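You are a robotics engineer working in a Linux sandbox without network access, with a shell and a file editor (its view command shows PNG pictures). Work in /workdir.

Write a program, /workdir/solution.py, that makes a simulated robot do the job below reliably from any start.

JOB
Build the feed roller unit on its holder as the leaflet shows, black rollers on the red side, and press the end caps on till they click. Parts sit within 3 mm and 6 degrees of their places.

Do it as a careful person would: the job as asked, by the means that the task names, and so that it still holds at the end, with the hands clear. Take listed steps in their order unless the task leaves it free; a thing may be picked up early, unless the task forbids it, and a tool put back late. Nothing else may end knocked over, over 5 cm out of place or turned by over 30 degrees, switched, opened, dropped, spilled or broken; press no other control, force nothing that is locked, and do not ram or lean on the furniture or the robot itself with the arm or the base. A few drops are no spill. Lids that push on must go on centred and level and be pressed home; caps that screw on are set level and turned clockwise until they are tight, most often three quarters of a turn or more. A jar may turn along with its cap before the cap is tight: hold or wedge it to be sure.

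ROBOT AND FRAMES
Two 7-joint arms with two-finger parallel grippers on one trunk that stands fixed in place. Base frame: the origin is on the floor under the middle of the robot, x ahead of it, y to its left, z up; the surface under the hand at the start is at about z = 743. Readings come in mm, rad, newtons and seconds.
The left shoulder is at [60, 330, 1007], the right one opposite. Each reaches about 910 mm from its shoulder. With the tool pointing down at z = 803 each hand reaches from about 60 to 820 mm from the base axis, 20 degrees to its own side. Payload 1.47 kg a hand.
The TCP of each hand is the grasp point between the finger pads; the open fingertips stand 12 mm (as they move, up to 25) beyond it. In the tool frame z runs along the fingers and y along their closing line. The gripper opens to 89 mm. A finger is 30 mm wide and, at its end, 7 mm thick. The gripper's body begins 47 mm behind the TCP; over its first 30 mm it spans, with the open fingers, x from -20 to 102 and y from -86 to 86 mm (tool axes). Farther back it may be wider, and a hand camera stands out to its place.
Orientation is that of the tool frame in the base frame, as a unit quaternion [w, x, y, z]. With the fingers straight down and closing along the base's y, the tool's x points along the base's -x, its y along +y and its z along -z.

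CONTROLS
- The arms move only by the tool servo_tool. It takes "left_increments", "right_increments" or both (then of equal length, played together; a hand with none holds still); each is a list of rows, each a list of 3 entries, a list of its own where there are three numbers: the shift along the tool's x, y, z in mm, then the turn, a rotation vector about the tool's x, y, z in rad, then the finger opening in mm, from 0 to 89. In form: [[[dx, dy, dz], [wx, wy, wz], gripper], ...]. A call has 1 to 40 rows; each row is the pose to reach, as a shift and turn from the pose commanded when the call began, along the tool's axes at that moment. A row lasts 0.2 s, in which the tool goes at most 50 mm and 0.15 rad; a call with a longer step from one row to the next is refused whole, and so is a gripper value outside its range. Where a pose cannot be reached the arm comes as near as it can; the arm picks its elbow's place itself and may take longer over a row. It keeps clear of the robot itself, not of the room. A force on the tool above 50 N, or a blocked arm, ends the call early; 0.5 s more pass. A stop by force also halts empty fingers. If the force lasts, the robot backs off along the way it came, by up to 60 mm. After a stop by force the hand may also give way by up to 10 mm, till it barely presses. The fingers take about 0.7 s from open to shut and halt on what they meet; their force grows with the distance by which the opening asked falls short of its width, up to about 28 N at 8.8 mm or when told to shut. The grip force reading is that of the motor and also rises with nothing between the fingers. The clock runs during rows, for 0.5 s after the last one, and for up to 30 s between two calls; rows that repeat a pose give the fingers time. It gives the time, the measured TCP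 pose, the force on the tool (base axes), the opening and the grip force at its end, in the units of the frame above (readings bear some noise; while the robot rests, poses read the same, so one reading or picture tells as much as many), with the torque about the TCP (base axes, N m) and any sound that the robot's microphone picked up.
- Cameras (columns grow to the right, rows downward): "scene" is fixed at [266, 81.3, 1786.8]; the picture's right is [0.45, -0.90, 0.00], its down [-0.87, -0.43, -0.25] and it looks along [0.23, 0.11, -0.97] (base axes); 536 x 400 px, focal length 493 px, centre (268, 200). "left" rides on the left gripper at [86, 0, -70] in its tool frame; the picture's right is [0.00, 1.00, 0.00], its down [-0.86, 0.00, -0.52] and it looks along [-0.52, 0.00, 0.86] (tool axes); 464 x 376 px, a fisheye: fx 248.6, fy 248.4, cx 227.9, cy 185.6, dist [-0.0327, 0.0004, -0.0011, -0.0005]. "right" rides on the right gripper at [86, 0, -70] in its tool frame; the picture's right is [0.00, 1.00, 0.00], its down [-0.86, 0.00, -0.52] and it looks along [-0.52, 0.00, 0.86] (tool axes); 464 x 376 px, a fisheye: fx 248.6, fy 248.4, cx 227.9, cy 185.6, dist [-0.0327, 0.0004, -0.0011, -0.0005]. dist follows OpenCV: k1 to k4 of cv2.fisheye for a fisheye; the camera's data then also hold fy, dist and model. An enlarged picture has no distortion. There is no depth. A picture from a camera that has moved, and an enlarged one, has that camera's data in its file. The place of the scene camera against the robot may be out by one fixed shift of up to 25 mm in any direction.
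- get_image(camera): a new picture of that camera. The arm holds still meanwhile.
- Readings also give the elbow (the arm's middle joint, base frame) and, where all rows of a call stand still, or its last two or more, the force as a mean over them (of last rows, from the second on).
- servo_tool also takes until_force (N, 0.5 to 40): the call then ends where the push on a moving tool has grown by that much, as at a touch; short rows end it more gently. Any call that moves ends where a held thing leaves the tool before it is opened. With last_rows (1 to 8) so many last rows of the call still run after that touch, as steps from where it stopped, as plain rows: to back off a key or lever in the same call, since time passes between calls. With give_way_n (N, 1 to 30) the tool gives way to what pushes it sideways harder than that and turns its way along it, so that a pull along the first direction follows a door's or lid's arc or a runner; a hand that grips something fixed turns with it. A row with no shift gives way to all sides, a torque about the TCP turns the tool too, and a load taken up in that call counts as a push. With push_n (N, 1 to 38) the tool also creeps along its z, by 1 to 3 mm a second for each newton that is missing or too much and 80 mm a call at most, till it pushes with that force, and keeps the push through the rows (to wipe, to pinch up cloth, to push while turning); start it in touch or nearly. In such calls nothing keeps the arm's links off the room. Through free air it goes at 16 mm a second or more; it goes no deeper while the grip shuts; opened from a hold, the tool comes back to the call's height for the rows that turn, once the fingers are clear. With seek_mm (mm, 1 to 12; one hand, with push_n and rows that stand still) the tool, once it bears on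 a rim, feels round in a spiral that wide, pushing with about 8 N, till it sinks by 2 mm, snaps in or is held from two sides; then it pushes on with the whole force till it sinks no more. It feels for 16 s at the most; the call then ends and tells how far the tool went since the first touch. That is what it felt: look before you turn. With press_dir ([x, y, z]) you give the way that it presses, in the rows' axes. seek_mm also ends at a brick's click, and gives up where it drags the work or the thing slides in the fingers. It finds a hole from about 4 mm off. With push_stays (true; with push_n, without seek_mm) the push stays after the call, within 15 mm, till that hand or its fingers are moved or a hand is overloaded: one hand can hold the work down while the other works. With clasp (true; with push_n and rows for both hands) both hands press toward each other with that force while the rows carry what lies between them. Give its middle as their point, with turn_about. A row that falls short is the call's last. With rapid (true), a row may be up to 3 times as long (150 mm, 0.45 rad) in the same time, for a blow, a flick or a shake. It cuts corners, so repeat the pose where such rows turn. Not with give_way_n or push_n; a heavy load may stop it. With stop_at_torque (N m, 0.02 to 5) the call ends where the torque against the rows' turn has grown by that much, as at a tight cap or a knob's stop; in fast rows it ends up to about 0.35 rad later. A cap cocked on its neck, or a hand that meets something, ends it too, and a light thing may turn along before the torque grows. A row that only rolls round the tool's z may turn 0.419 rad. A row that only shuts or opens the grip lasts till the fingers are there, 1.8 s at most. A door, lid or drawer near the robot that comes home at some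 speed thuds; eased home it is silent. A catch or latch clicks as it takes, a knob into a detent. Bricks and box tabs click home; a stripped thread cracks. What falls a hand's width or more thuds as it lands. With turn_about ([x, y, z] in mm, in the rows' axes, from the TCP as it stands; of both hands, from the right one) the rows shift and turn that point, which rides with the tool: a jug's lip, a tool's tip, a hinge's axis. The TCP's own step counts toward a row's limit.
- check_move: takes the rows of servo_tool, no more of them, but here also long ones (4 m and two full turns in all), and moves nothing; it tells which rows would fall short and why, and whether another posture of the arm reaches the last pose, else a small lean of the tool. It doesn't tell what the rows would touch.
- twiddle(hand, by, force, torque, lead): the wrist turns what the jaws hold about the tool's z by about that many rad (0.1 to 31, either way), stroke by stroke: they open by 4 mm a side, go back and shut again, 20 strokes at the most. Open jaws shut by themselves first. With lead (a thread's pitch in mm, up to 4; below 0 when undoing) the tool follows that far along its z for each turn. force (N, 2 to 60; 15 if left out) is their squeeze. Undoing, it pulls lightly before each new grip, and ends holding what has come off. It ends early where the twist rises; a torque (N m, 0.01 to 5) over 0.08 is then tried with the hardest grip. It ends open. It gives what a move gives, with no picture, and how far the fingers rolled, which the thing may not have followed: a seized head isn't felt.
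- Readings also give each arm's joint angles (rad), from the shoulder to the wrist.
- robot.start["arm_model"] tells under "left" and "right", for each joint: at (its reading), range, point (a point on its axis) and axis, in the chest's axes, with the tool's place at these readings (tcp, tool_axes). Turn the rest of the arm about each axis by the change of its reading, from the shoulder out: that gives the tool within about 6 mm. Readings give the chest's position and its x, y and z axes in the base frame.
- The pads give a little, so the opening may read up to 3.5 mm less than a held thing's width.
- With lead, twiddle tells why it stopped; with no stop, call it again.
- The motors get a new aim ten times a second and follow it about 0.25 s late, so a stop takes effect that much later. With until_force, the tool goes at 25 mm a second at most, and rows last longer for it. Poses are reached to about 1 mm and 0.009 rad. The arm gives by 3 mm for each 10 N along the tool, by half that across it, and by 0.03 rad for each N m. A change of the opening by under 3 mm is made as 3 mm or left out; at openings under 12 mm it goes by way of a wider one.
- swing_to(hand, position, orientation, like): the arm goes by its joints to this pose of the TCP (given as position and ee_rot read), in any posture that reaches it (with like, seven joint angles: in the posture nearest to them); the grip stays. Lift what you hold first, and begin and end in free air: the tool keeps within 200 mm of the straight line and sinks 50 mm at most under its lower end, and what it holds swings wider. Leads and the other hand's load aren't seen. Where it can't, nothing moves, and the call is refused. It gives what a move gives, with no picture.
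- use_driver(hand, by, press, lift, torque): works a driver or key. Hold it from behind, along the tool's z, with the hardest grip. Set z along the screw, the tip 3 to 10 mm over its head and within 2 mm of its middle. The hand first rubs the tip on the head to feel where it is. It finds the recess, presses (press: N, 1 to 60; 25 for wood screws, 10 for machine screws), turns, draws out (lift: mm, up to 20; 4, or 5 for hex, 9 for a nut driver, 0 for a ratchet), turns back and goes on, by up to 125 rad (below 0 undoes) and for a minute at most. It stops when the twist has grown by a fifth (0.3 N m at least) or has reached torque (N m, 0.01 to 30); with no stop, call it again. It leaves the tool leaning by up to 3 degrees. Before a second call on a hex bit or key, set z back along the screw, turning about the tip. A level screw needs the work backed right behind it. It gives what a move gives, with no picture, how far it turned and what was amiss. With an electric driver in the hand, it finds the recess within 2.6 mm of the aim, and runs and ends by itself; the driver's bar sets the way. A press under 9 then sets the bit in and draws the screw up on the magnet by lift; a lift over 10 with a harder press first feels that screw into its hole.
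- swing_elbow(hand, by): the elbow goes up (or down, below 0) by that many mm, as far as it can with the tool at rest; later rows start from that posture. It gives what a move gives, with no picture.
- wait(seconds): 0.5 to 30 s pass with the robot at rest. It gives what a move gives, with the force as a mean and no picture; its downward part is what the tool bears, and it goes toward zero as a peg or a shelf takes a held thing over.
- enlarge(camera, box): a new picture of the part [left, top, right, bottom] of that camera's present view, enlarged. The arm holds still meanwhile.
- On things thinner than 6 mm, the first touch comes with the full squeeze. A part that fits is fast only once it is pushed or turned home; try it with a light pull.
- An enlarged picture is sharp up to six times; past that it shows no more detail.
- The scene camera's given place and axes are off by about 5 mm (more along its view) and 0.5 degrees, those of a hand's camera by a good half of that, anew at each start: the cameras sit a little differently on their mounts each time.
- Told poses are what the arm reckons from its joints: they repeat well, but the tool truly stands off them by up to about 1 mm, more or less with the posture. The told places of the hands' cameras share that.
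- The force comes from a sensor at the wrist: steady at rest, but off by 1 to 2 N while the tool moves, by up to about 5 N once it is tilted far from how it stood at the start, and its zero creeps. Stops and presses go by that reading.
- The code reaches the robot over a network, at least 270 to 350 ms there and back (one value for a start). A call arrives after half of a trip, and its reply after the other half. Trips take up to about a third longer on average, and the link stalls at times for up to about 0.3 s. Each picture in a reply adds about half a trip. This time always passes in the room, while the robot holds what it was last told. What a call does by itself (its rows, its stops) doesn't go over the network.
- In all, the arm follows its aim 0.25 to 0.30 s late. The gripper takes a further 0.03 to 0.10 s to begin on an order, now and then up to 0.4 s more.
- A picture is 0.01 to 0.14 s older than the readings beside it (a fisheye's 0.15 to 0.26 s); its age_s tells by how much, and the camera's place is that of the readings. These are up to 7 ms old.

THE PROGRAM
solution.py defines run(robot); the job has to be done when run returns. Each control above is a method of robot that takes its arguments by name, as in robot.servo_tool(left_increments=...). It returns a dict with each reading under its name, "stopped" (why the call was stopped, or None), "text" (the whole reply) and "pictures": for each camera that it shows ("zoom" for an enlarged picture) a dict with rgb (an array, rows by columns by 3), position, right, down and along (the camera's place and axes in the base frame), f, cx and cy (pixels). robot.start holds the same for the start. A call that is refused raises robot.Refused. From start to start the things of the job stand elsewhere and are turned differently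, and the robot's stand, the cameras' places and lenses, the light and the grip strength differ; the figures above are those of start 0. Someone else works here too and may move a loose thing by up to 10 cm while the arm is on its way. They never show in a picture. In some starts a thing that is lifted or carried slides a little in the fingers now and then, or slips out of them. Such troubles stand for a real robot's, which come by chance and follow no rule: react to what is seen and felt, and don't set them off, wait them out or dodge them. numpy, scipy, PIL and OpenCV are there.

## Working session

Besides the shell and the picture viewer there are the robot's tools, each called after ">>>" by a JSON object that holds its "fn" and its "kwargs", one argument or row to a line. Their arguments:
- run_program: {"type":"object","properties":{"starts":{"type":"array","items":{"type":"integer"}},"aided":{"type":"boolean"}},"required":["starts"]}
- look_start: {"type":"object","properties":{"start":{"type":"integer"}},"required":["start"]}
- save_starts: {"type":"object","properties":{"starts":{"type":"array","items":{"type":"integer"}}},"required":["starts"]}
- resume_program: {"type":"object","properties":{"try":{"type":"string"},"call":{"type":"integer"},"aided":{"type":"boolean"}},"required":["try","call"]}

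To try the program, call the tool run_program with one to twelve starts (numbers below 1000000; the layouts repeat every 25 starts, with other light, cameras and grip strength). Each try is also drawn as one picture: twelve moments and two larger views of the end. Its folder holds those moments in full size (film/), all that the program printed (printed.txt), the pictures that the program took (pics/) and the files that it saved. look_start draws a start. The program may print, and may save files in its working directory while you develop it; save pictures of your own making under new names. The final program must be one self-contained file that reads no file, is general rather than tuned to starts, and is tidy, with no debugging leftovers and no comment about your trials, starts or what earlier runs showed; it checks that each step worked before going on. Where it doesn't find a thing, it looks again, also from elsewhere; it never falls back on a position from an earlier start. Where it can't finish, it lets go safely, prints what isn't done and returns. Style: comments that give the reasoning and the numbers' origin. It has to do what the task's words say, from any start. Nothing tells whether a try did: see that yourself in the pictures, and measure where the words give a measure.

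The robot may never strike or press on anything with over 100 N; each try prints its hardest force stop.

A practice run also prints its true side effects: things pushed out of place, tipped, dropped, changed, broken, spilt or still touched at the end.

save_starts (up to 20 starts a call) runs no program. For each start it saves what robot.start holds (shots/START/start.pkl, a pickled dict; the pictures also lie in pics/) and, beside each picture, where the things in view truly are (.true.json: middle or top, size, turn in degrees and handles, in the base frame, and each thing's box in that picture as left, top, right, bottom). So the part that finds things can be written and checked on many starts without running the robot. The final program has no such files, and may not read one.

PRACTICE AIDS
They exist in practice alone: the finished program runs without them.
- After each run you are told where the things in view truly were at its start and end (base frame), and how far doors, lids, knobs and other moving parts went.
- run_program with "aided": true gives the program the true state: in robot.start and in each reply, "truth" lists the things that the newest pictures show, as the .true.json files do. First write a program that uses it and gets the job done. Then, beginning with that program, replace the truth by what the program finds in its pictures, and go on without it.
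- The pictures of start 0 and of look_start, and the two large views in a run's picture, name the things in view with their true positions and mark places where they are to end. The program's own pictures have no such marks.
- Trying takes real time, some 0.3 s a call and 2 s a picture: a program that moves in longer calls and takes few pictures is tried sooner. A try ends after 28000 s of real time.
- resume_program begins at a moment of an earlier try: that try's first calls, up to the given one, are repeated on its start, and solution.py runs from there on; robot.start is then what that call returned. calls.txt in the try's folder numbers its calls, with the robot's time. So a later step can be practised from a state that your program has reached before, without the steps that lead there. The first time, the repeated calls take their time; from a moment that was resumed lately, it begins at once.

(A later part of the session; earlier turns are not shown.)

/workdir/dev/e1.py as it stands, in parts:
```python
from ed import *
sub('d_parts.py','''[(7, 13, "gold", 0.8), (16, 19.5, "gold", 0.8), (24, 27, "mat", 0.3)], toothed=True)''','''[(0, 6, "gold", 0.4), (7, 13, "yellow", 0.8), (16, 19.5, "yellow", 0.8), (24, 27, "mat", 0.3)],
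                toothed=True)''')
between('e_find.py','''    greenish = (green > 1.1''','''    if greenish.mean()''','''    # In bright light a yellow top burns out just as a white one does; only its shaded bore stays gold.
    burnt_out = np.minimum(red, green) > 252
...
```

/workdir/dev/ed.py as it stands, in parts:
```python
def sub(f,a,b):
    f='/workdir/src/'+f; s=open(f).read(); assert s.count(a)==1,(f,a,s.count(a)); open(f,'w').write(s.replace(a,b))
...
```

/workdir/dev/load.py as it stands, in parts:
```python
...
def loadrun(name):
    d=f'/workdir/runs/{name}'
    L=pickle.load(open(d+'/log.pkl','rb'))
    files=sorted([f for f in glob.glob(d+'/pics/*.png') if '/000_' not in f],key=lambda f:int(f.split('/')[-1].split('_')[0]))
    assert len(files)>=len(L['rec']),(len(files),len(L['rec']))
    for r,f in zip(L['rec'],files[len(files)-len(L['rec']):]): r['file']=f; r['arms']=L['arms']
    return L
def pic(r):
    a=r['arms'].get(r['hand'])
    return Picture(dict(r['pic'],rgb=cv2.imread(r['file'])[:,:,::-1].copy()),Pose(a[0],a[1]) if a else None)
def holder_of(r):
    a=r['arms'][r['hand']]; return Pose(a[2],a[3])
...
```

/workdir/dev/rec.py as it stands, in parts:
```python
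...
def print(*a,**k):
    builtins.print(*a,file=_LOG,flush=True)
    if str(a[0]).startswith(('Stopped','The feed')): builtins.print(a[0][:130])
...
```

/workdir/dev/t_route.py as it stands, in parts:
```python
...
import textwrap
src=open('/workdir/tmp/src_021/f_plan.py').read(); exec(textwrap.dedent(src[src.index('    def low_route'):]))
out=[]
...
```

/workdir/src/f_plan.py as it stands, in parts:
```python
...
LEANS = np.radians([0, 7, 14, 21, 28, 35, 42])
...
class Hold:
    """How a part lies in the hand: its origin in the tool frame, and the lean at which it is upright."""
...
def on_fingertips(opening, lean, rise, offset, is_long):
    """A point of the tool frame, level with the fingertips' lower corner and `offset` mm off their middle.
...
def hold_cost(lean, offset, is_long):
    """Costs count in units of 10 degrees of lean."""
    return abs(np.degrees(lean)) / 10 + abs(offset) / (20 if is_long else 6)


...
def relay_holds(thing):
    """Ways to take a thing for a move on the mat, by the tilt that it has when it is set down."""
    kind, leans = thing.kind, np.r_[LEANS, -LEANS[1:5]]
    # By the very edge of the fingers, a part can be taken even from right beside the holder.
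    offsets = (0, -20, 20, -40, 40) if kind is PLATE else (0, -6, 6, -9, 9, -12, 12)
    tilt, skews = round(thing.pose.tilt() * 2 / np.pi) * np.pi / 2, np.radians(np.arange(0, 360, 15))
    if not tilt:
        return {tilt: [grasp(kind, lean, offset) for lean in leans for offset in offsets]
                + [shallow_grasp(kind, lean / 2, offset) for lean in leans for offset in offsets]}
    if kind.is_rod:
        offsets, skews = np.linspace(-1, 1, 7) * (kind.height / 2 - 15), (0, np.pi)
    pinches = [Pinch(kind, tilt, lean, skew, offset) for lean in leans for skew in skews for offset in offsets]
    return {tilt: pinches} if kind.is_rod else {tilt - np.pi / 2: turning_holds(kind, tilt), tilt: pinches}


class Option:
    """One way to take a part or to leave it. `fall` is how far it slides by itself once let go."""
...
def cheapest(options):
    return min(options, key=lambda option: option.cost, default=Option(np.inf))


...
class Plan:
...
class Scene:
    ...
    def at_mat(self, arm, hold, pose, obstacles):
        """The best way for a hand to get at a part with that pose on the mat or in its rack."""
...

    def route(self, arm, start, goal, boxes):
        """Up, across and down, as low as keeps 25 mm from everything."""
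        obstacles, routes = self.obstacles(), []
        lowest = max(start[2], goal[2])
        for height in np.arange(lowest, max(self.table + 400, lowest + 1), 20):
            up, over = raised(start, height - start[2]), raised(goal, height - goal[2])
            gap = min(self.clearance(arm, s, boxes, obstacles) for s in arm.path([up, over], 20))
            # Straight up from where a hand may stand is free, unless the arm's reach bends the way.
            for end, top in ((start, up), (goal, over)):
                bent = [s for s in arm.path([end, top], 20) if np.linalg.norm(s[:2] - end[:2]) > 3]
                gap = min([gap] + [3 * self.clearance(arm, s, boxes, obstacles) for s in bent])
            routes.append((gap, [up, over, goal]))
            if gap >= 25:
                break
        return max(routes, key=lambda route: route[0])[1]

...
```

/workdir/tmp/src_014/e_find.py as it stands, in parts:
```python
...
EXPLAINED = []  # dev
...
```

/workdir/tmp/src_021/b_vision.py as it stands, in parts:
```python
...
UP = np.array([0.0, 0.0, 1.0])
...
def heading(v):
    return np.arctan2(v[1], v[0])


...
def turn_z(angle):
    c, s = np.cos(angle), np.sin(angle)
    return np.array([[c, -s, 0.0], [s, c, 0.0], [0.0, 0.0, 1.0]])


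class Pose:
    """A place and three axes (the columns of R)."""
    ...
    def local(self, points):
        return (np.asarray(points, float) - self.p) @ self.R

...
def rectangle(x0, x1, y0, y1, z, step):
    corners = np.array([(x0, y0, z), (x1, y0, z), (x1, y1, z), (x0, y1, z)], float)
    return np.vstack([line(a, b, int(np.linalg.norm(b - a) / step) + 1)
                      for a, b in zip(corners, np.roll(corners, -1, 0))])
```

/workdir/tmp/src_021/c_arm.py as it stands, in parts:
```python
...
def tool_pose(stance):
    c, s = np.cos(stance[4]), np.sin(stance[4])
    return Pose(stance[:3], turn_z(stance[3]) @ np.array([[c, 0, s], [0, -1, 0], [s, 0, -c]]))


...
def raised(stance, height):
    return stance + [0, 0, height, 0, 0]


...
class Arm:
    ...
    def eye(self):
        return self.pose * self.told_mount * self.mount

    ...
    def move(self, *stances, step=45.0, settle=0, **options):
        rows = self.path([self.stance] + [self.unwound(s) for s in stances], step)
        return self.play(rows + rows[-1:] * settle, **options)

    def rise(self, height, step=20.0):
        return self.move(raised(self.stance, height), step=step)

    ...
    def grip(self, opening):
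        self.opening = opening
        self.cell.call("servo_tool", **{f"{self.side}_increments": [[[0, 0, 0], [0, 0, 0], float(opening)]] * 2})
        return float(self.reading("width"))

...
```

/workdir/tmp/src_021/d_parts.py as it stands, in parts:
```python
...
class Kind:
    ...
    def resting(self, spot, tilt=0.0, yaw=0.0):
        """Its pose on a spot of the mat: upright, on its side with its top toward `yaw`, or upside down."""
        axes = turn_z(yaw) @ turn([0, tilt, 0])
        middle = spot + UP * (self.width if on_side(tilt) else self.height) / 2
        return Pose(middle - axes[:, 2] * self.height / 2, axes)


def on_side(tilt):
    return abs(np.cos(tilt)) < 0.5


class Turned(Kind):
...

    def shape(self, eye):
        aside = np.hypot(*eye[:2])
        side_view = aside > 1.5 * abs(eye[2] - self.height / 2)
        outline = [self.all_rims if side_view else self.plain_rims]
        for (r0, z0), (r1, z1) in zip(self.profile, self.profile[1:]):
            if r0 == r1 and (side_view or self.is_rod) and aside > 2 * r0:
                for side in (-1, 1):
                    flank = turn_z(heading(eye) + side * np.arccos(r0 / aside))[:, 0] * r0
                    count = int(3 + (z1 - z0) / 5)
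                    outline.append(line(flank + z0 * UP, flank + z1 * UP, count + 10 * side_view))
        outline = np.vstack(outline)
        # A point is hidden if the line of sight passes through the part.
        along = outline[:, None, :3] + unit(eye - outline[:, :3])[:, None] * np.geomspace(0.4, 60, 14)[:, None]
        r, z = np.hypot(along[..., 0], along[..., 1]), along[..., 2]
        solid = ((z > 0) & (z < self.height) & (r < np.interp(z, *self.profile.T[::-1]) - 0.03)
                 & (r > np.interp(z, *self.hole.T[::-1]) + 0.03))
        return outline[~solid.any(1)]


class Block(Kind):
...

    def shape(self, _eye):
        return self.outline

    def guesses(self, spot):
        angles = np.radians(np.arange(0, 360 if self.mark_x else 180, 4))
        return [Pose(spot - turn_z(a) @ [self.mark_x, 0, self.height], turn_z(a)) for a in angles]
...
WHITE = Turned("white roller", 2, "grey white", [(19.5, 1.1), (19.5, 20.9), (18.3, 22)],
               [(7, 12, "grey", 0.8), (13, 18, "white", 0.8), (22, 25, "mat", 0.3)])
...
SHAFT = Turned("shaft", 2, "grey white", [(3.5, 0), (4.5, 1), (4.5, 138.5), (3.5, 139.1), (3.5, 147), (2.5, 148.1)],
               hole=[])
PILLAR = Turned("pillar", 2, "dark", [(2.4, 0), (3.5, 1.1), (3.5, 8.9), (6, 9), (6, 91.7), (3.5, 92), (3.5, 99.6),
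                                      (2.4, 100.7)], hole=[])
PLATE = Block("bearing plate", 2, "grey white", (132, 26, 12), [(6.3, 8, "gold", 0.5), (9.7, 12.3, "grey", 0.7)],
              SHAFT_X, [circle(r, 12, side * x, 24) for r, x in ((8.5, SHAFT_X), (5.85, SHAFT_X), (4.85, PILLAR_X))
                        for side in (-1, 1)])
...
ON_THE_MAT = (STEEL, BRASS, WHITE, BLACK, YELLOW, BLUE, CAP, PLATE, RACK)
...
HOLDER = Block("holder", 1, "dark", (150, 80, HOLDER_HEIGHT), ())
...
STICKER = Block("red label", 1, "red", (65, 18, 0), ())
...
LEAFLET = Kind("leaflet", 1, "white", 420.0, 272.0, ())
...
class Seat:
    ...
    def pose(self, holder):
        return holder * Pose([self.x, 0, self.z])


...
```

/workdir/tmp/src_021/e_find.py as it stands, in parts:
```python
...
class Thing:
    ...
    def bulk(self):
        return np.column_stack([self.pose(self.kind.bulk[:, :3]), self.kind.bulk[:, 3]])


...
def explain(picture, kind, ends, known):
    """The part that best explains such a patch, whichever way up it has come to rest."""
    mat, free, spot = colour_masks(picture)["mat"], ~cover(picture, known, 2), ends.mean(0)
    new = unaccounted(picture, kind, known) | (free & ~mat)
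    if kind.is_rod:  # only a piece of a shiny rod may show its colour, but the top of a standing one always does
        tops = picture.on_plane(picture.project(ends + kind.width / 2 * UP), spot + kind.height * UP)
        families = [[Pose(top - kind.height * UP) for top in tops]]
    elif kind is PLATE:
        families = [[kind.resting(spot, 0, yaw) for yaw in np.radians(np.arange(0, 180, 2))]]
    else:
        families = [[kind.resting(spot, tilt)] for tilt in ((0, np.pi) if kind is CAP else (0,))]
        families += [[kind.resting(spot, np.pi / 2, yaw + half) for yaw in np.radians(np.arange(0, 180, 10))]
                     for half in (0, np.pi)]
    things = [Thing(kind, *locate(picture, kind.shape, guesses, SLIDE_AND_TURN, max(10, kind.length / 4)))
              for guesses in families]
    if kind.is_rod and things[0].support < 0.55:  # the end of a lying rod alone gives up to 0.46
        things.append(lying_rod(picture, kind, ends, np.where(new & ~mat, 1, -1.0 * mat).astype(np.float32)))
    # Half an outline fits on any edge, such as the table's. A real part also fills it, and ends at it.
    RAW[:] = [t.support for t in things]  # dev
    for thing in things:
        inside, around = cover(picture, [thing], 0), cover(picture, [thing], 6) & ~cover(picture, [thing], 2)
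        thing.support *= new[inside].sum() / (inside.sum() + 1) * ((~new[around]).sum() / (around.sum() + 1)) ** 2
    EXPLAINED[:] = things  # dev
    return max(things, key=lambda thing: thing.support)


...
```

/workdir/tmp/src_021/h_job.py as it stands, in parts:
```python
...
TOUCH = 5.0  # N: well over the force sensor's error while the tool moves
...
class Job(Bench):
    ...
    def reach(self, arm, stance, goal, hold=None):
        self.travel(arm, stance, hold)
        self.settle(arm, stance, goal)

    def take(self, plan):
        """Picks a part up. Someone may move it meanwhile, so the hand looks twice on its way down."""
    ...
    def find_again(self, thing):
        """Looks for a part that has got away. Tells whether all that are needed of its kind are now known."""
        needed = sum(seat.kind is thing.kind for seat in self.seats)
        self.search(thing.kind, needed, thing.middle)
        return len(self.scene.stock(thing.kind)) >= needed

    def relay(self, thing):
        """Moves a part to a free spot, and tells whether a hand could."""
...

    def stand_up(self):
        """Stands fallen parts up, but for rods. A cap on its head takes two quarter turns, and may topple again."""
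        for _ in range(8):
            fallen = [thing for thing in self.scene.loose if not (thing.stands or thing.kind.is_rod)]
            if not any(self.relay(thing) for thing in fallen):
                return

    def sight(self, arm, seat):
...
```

View /workdir/tmp/a.png

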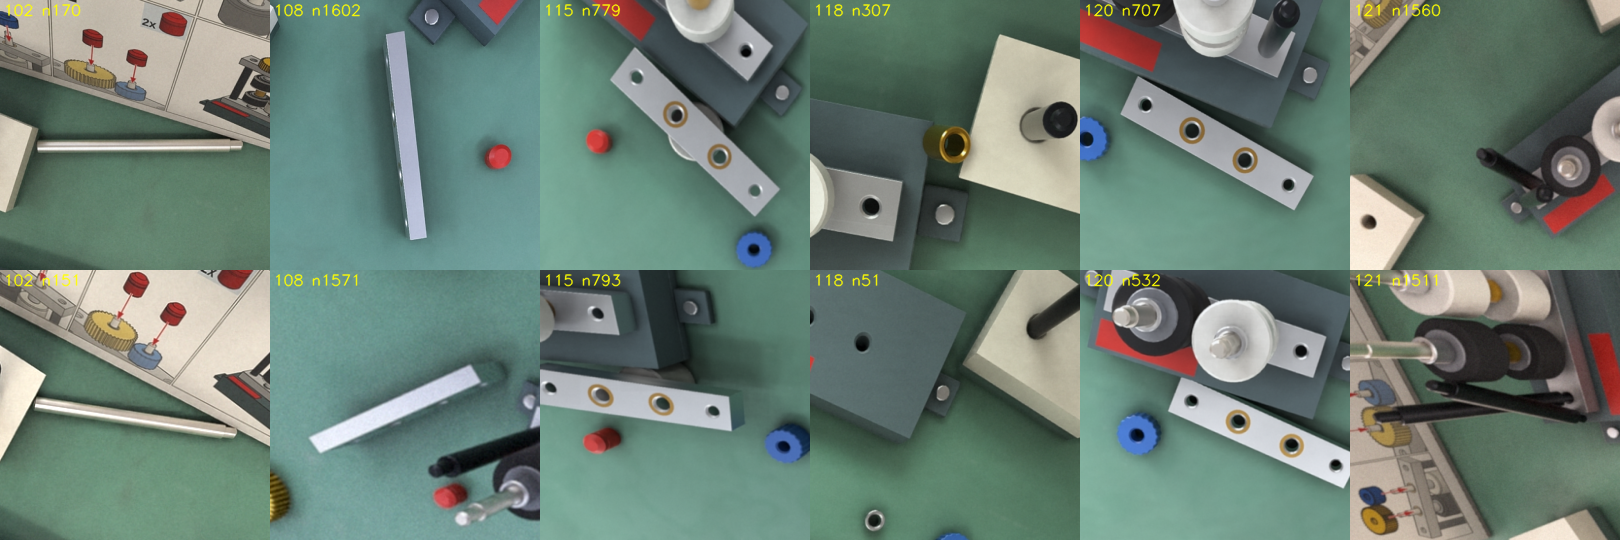

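```bash
cd /workdir/dev && cp -r ../src ../tmp/src_022 && python3 - <<'E'
from ed import *
sub('f_plan.py','''    offsets = (0, -20, 20, -40, 40) if kind is PLATE else''','''    offsets = (0, -20, 20, -40, 40, -55, 55, -66, 66) if kind is PLATE else''')
sub('d_parts.py','''    def shape(self, _eye):
        return self.outline

    def guesses(self, spot):
        angles''','''    def shape(self, eye):
        """The outline of its top, or that of a long side if the eye faces it."""
        if abs(eye[1]) < 1.5 * abs(eye[2]):
            return self.outline
        side = rectangle(-self.length / 2, self.length / 2, 0, self.height, np.copysign(self.width / 2, eye[1]), 4)
        return side[:, [0, 2, 1, 3, 5, 4]]

    def guesses(self, spot):
        angles''')
sub('e_find.py','''    elif kind is PLATE:
        families = [[kind.resting(spot, 0, yaw) for yaw in np.radians(np.arange(0, 180, 2))]]
''','''    elif kind is PLATE:  # it may also lie on a low part or a roller, or stand on its long edge
        families = [[kind.resting(spot + level * UP, tilt, yaw) * Pose(R=turn_z(np.pi / 2))
                     for yaw in np.radians(np.arange(0, 180, 2))]
                    for level, tilt in ((0, 0), (WHITE.height / 2, 0), (WHITE.height, 0), (0, np.pi / 2))]
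''')
sub('e_find.py','''((~new[around]).sum() / (around.sum() + 1)) ** 2
''','''((~new[around]).sum() / (around.sum() + 1)) ** 2
        if kind is PLATE and thing.stands:
            thing.pose.p[2] = spot[2]  # fingers that reach down to the mat get it at any height
''')
sub('f_plan.py','''    def route(self, arm, start, goal, boxes):''','''    def plan_tipping(self, arms, plate):
        """A way for the open fingers to straddle a plate on its long edge, together with the place where it is to lie."""
        obstacles, plans = self.obstacles(plate), []
        for side in (1, -1):
            bed = PLATE.resting(plate.middle + side * 16 * plate.pose.R[:, 2], 0, heading(plate.pose.R[:, 0]))
            crowding = Option(40 / max(cKDTree(obstacles[:, :2]).query(bed(PLATE.bulk[:, :3])[:, :2])[0].min(), 4))
            for lean in LEANS:
                # Pushed at its top 4 mm, it tips rather than slides.
                point = on_fingertips(PLATE.width, lean, 0, 0, True) - 9 * tool_pose([0, 0, 0, 0, lean]).R[2]
                hold = Hold(PLATE, point, lean, hold_cost(lean, 0, True))
                hold.width = 48
                plans += [Plan(arm, plate, hold, self.at_mat(arm, hold, bed, obstacles), crowding) for arm in arms]
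        return cheapest(plans)

    def route(self, arm, start, goal, boxes):''')
sub('h_job.py','''    def stand_up(self):
        """Stands fallen parts up, but for rods. A cap on its head takes two quarter turns, and may topple again."""
        for _ in range(8):
            fallen = [thing for thing in self.scene.loose if not (thing.stands or thing.kind.is_rod)]
            if not any(self.relay(thing) for thing in fallen):
                return
''','''    def tip_over(self, plate):
        """Lays down a plate that stands on its long edge, and tells whether a hand could."""
        plan = self.scene.plan_tipping(self.arms, plate)
        print('TIP', round(plan.cost, 1))  # dev
        if np.isfinite(plan.cost):
            arm, stance = plan.arm, plan.take.stance
            arm.opening = plan.take.opening
            self.reach(arm, raised(stance, 20), stance)
            self.scene.loose.remove(plate)
            if arm.move(stance, step=4, settle=1, until_force=TOUCH):
                arm.grip(18)  # the nearer finger pushes its top 13 mm aside, past the point of balance
                arm.grip(plan.take.opening)
            arm.rise(30)
            self.find_again(plate)
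        return np.isfinite(plan.cost)

    def stand_up(self):
        """Stands fallen parts up, but for rods. A cap on its head takes two quarter turns, and may topple again."""
        for _ in range(8):
            fallen = [thing for thing in self.scene.loose if not (thing.stands or thing.kind.is_rod)]
            if not any(self.tip_over(thing) if thing.kind is PLATE and on_side(thing.pose.tilt()) else self.relay(thing)
                       for thing in fallen):
                return
''')
E
cat > q.py <<'E'
from load import *
import time
K={k.name:k for k in ON_THE_MAT+(SHAFT,PILLAR,HOLDER,STICKER,LEAFLET)}
for name in sys.argv[1:]:
    R=[r for r in loadrun(name)['rec'] if r['tag'].startswith('stray bearing') and 'ends' in r][:14]
    print(name,len(R))
    for r in R:
        known=[Thing(K[n],Pose(p,M)) for n,p,M in r['known']]; t0=time.time()
        t=explain(pic(r),PLATE,r['ends'],known); H=holder_of(r)
        if t.support>0.1: print(' ',r['n'],H.local(t.middle).round(),'len %.0f'%np.linalg.norm(np.diff(r['ends'],axis=0)),'old %.2f'%r['support'],np.round([e.support for e in EXPLAINED],2),'%.1fs'%(time.time()-t0))
E
python3 q.py 022_start108 022_start115 022_start104 022_start117 022_start100; grep -n -A1 "DROP bearing" ../runs/022_start1{08,15,20}/log.txt | cut -c1-90
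```

```text
022_start108 14
  162 [-14. 106. -13.] len 140 old 0.11 [0.11 0.1  0.1  0.87] 1.8s
  163 [-14. 106. -13.] len 66 old 0.11 [0.11 0.11 0.   0.87] 1.6s
  171 [-14. 106. -13.] len 141 old 0.10 [0.1 0.  0.  0.9] 1.8s
  172 [-13. 105. -13.] len 87 old 0.00 [0.   0.   0.   0.86] 1.9s
  173 [-14. 107. -13.] len 67 old 0.13 [0.13 0.13 0.11 0.91] 1.7s
  180 [-14. 106. -13.] len 52 old 0.02 [0.02 0.   0.   0.89] 1.8s
  182 [-14. 106. -13.] len 10 old 0.00 [0.   0.   0.01 0.88] 1.5s
022_start115 11
  178 [-63.  61. -20.] len 59 old 0.20 [0.2  0.23 0.14 0.17] 1.7s
  180 [-23.  57. -20.] len 50 old 0.09 [0.09 0.12 0.14 0.1 ] 1.7s
  181 [-60.  61. -20.] len 39 old 0.22 [0.22 0.34 0.57 0.16] 1.7s
  182 [-60.  61. -20.] len 31 old 0.23 [0.23 0.42 0.58 0.1 ] 1.7s
  183 [-60.  61. -20.] len 16 old 0.24 [0.24 0.37 0.56 0.16] 1.5s
  187 [-100.   64.  -20.] len 8 old 0.10 [0.1  0.12 0.14 0.11] 1.7s
  188 [-23.  57. -20.] len 7 old 0.12 [0.12 0.13 0.15 0.09] 1.7s
022_start104 14
  236 [-186.  150.  -19.] len 137 old 0.82 [0.82 0.56 0.32 0.04] 1.9s
  243 [-186.  150.  -19.] len 132 old 0.86 [0.86 0.59 0.33 0.02] 1.8s
  619 [-39.  96. -19.] len 135 old 0.75 [0.75 0.5  0.26 0.  ] 2.0s
022_start117 9
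  607 [-97.  88. -19.] len 136 old 0.83 [0.83 0.49 0.3  0.18] 1.8s
  615 [-97.  88. -19.] len 132 old 0.83 [0.83 0.52 0.3  0.18] 1.8s
022_start100 14
  169 [ 70. 143. -20.] len 135 old 0.79 [0.79 0.52 0.29 0.04] 1.8s
  178 [ 70. 143. -20.] len 132 old 0.80 [0.8  0.53 0.3  0.02] 1.9s
  500 [ 49. 116. -20.] len 139 old 0.50 [0.5  0.56 0.37 0.15] 2.0s
../runs/022_start108/log.txt:119:DROP bearing plate [-40.61  35.2  183.82]
../runs/022_start108/log.txt-120-    . 152 servo r 2 {} [ 540.6 -193.5  951.9] F [-0.1  0.
--
../runs/022_start115/log.txt:140:DROP bearing plate [-37.71  36.92 183.66]
../runs/022_start115/log.txt-141-    . 170 servo r 2 {} [632.1 -84.3 943.7] F [-0.2  0.  -
--
../runs/022_start120/log.txt:118:DROP bearing plate [-40.92  35.48 184.64]
../runs/022_start120/log.txt-119-    . 164 servo r 2 {} [580.9 -82.2 958.5] F [-0.2  0.2  
```

```bash
cd /workdir && ls && cat build.sh && wc -l src/*.py
```

```text
build.sh
dev
pics
runs
shots
solution.py
src
start0
tmp
#!/bin/sh
# with extra files: dev build; without: final build (lines ending in "# dev" are dropped)
cd /workdir
if [ $# -gt 0 ]; then cat src/*.py "$@" > solution.py; else cat src/*.py | grep -v '# dev$' > solution.py; fi
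python3 -m py_compile solution.py; rm -rf __pycache__; python3 dev/lint.py; date
    13 src/a_head.py
   259 src/b_vision.py
   242 src/c_arm.py
   200 src/d_parts.py
   272 src/e_find.py
   397 src/f_plan.py
   228 src/g_look.py
   408 src/h_job.py
  2019 total
```

```bash
cd /workdir && diff -r tmp/src_022 src
```

```text
diff -r tmp/src_022/d_parts.py src/d_parts.py
117,118c117,122
<     def shape(self, _eye):
<         return self.outline
---
>     def shape(self, eye):
>         """The outline of its top, or that of a long side if the eye faces it."""
>         if abs(eye[1]) < 1.5 * abs(eye[2]):
>             return self.outline
>         side = rectangle(-self.length / 2, self.length / 2, 0, self.height, np.copysign(self.width / 2, eye[1]), 4)
>         return side[:, [0, 2, 1, 3, 5, 4]]
diff -r tmp/src_022/e_find.py src/e_find.py
227,228c227,230
<     elif kind is PLATE:
<         families = [[kind.resting(spot, 0, yaw) for yaw in np.radians(np.arange(0, 180, 2))]]
---
>     elif kind is PLATE:  # it may also lie on a low part or a roller, or stand on its long edge
>         families = [[kind.resting(spot + level * UP, tilt, yaw) * Pose(R=turn_z(np.pi / 2))
>                      for yaw in np.radians(np.arange(0, 180, 2))]
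>                     for level, tilt in ((0, 0), (WHITE.height / 2, 0), (WHITE.height, 0), (0, np.pi / 2))]
241a244,245
>         if kind is PLATE and thing.stands:
>             thing.pose.p[2] = spot[2]  # fingers that reach down to the mat get it at any height
diff -r tmp/src_022/f_plan.py src/f_plan.py
124c124
<     offsets = (0, -20, 20, -40, 40) if kind is PLATE else (0, -6, 6, -9, 9, -12, 12)
---
>     offsets = (0, -20, 20, -40, 40, -55, 55, -66, 66) if kind is PLATE else (0, -6, 6, -9, 9, -12, 12)
346a347,360
> 
>     def plan_tipping(self, arms, plate):
>         """A way for the open fingers to straddle a plate on its long edge, together with the place where it is to lie."""
>         obstacles, plans = self.obstacles(plate), []
>         for side in (1, -1):
>             bed = PLATE.resting(plate.middle + side * 16 * plate.pose.R[:, 2], 0, heading(plate.pose.R[:, 0]))
>             crowding = Option(40 / max(cKDTree(obstacles[:, :2]).query(bed(PLATE.bulk[:, :3])[:, :2])[0].min(), 4))
>             for lean in LEANS:
>                 # Pushed at its top 4 mm, it tips rather than slides.
>                 point = on_fingertips(PLATE.width, lean, 0, 0, True) - 9 * tool_pose([0, 0, 0, 0, lean]).R[2]
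>                 hold = Hold(PLATE, point, lean, hold_cost(lean, 0, True))
>                 hold.width = 48
>                 plans += [Plan(arm, plate, hold, self.at_mat(arm, hold, bed, obstacles), crowding) for arm in arms]
>         return cheapest(plans)
diff -r tmp/src_022/h_job.py src/h_job.py
149a150,165
>     def tip_over(self, plate):
>         """Lays down a plate that stands on its long edge, and tells whether a hand could."""
>         plan = self.scene.plan_tipping(self.arms, plate)
>         print('TIP', round(plan.cost, 1))  # dev
>         if np.isfinite(plan.cost):
>             arm, stance = plan.arm, plan.take.stance
>             arm.opening = plan.take.opening
>             self.reach(arm, raised(stance, 20), stance)
>             self.scene.loose.remove(plate)
>             if arm.move(stance, step=4, settle=1, until_force=TOUCH):
>                 arm.grip(18)  # the nearer finger pushes its top 13 mm aside, past the point of balance
>                 arm.grip(plan.take.opening)
>             arm.rise(30)
>             self.find_again(plate)
>         return np.isfinite(plan.cost)
> 
154c170,171
<             if not any(self.relay(thing) for thing in fallen):
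---
>             if not any(self.tip_over(thing) if thing.kind is PLATE and on_side(thing.pose.tilt()) else self.relay(thing)
>                        for thing in fallen):
```

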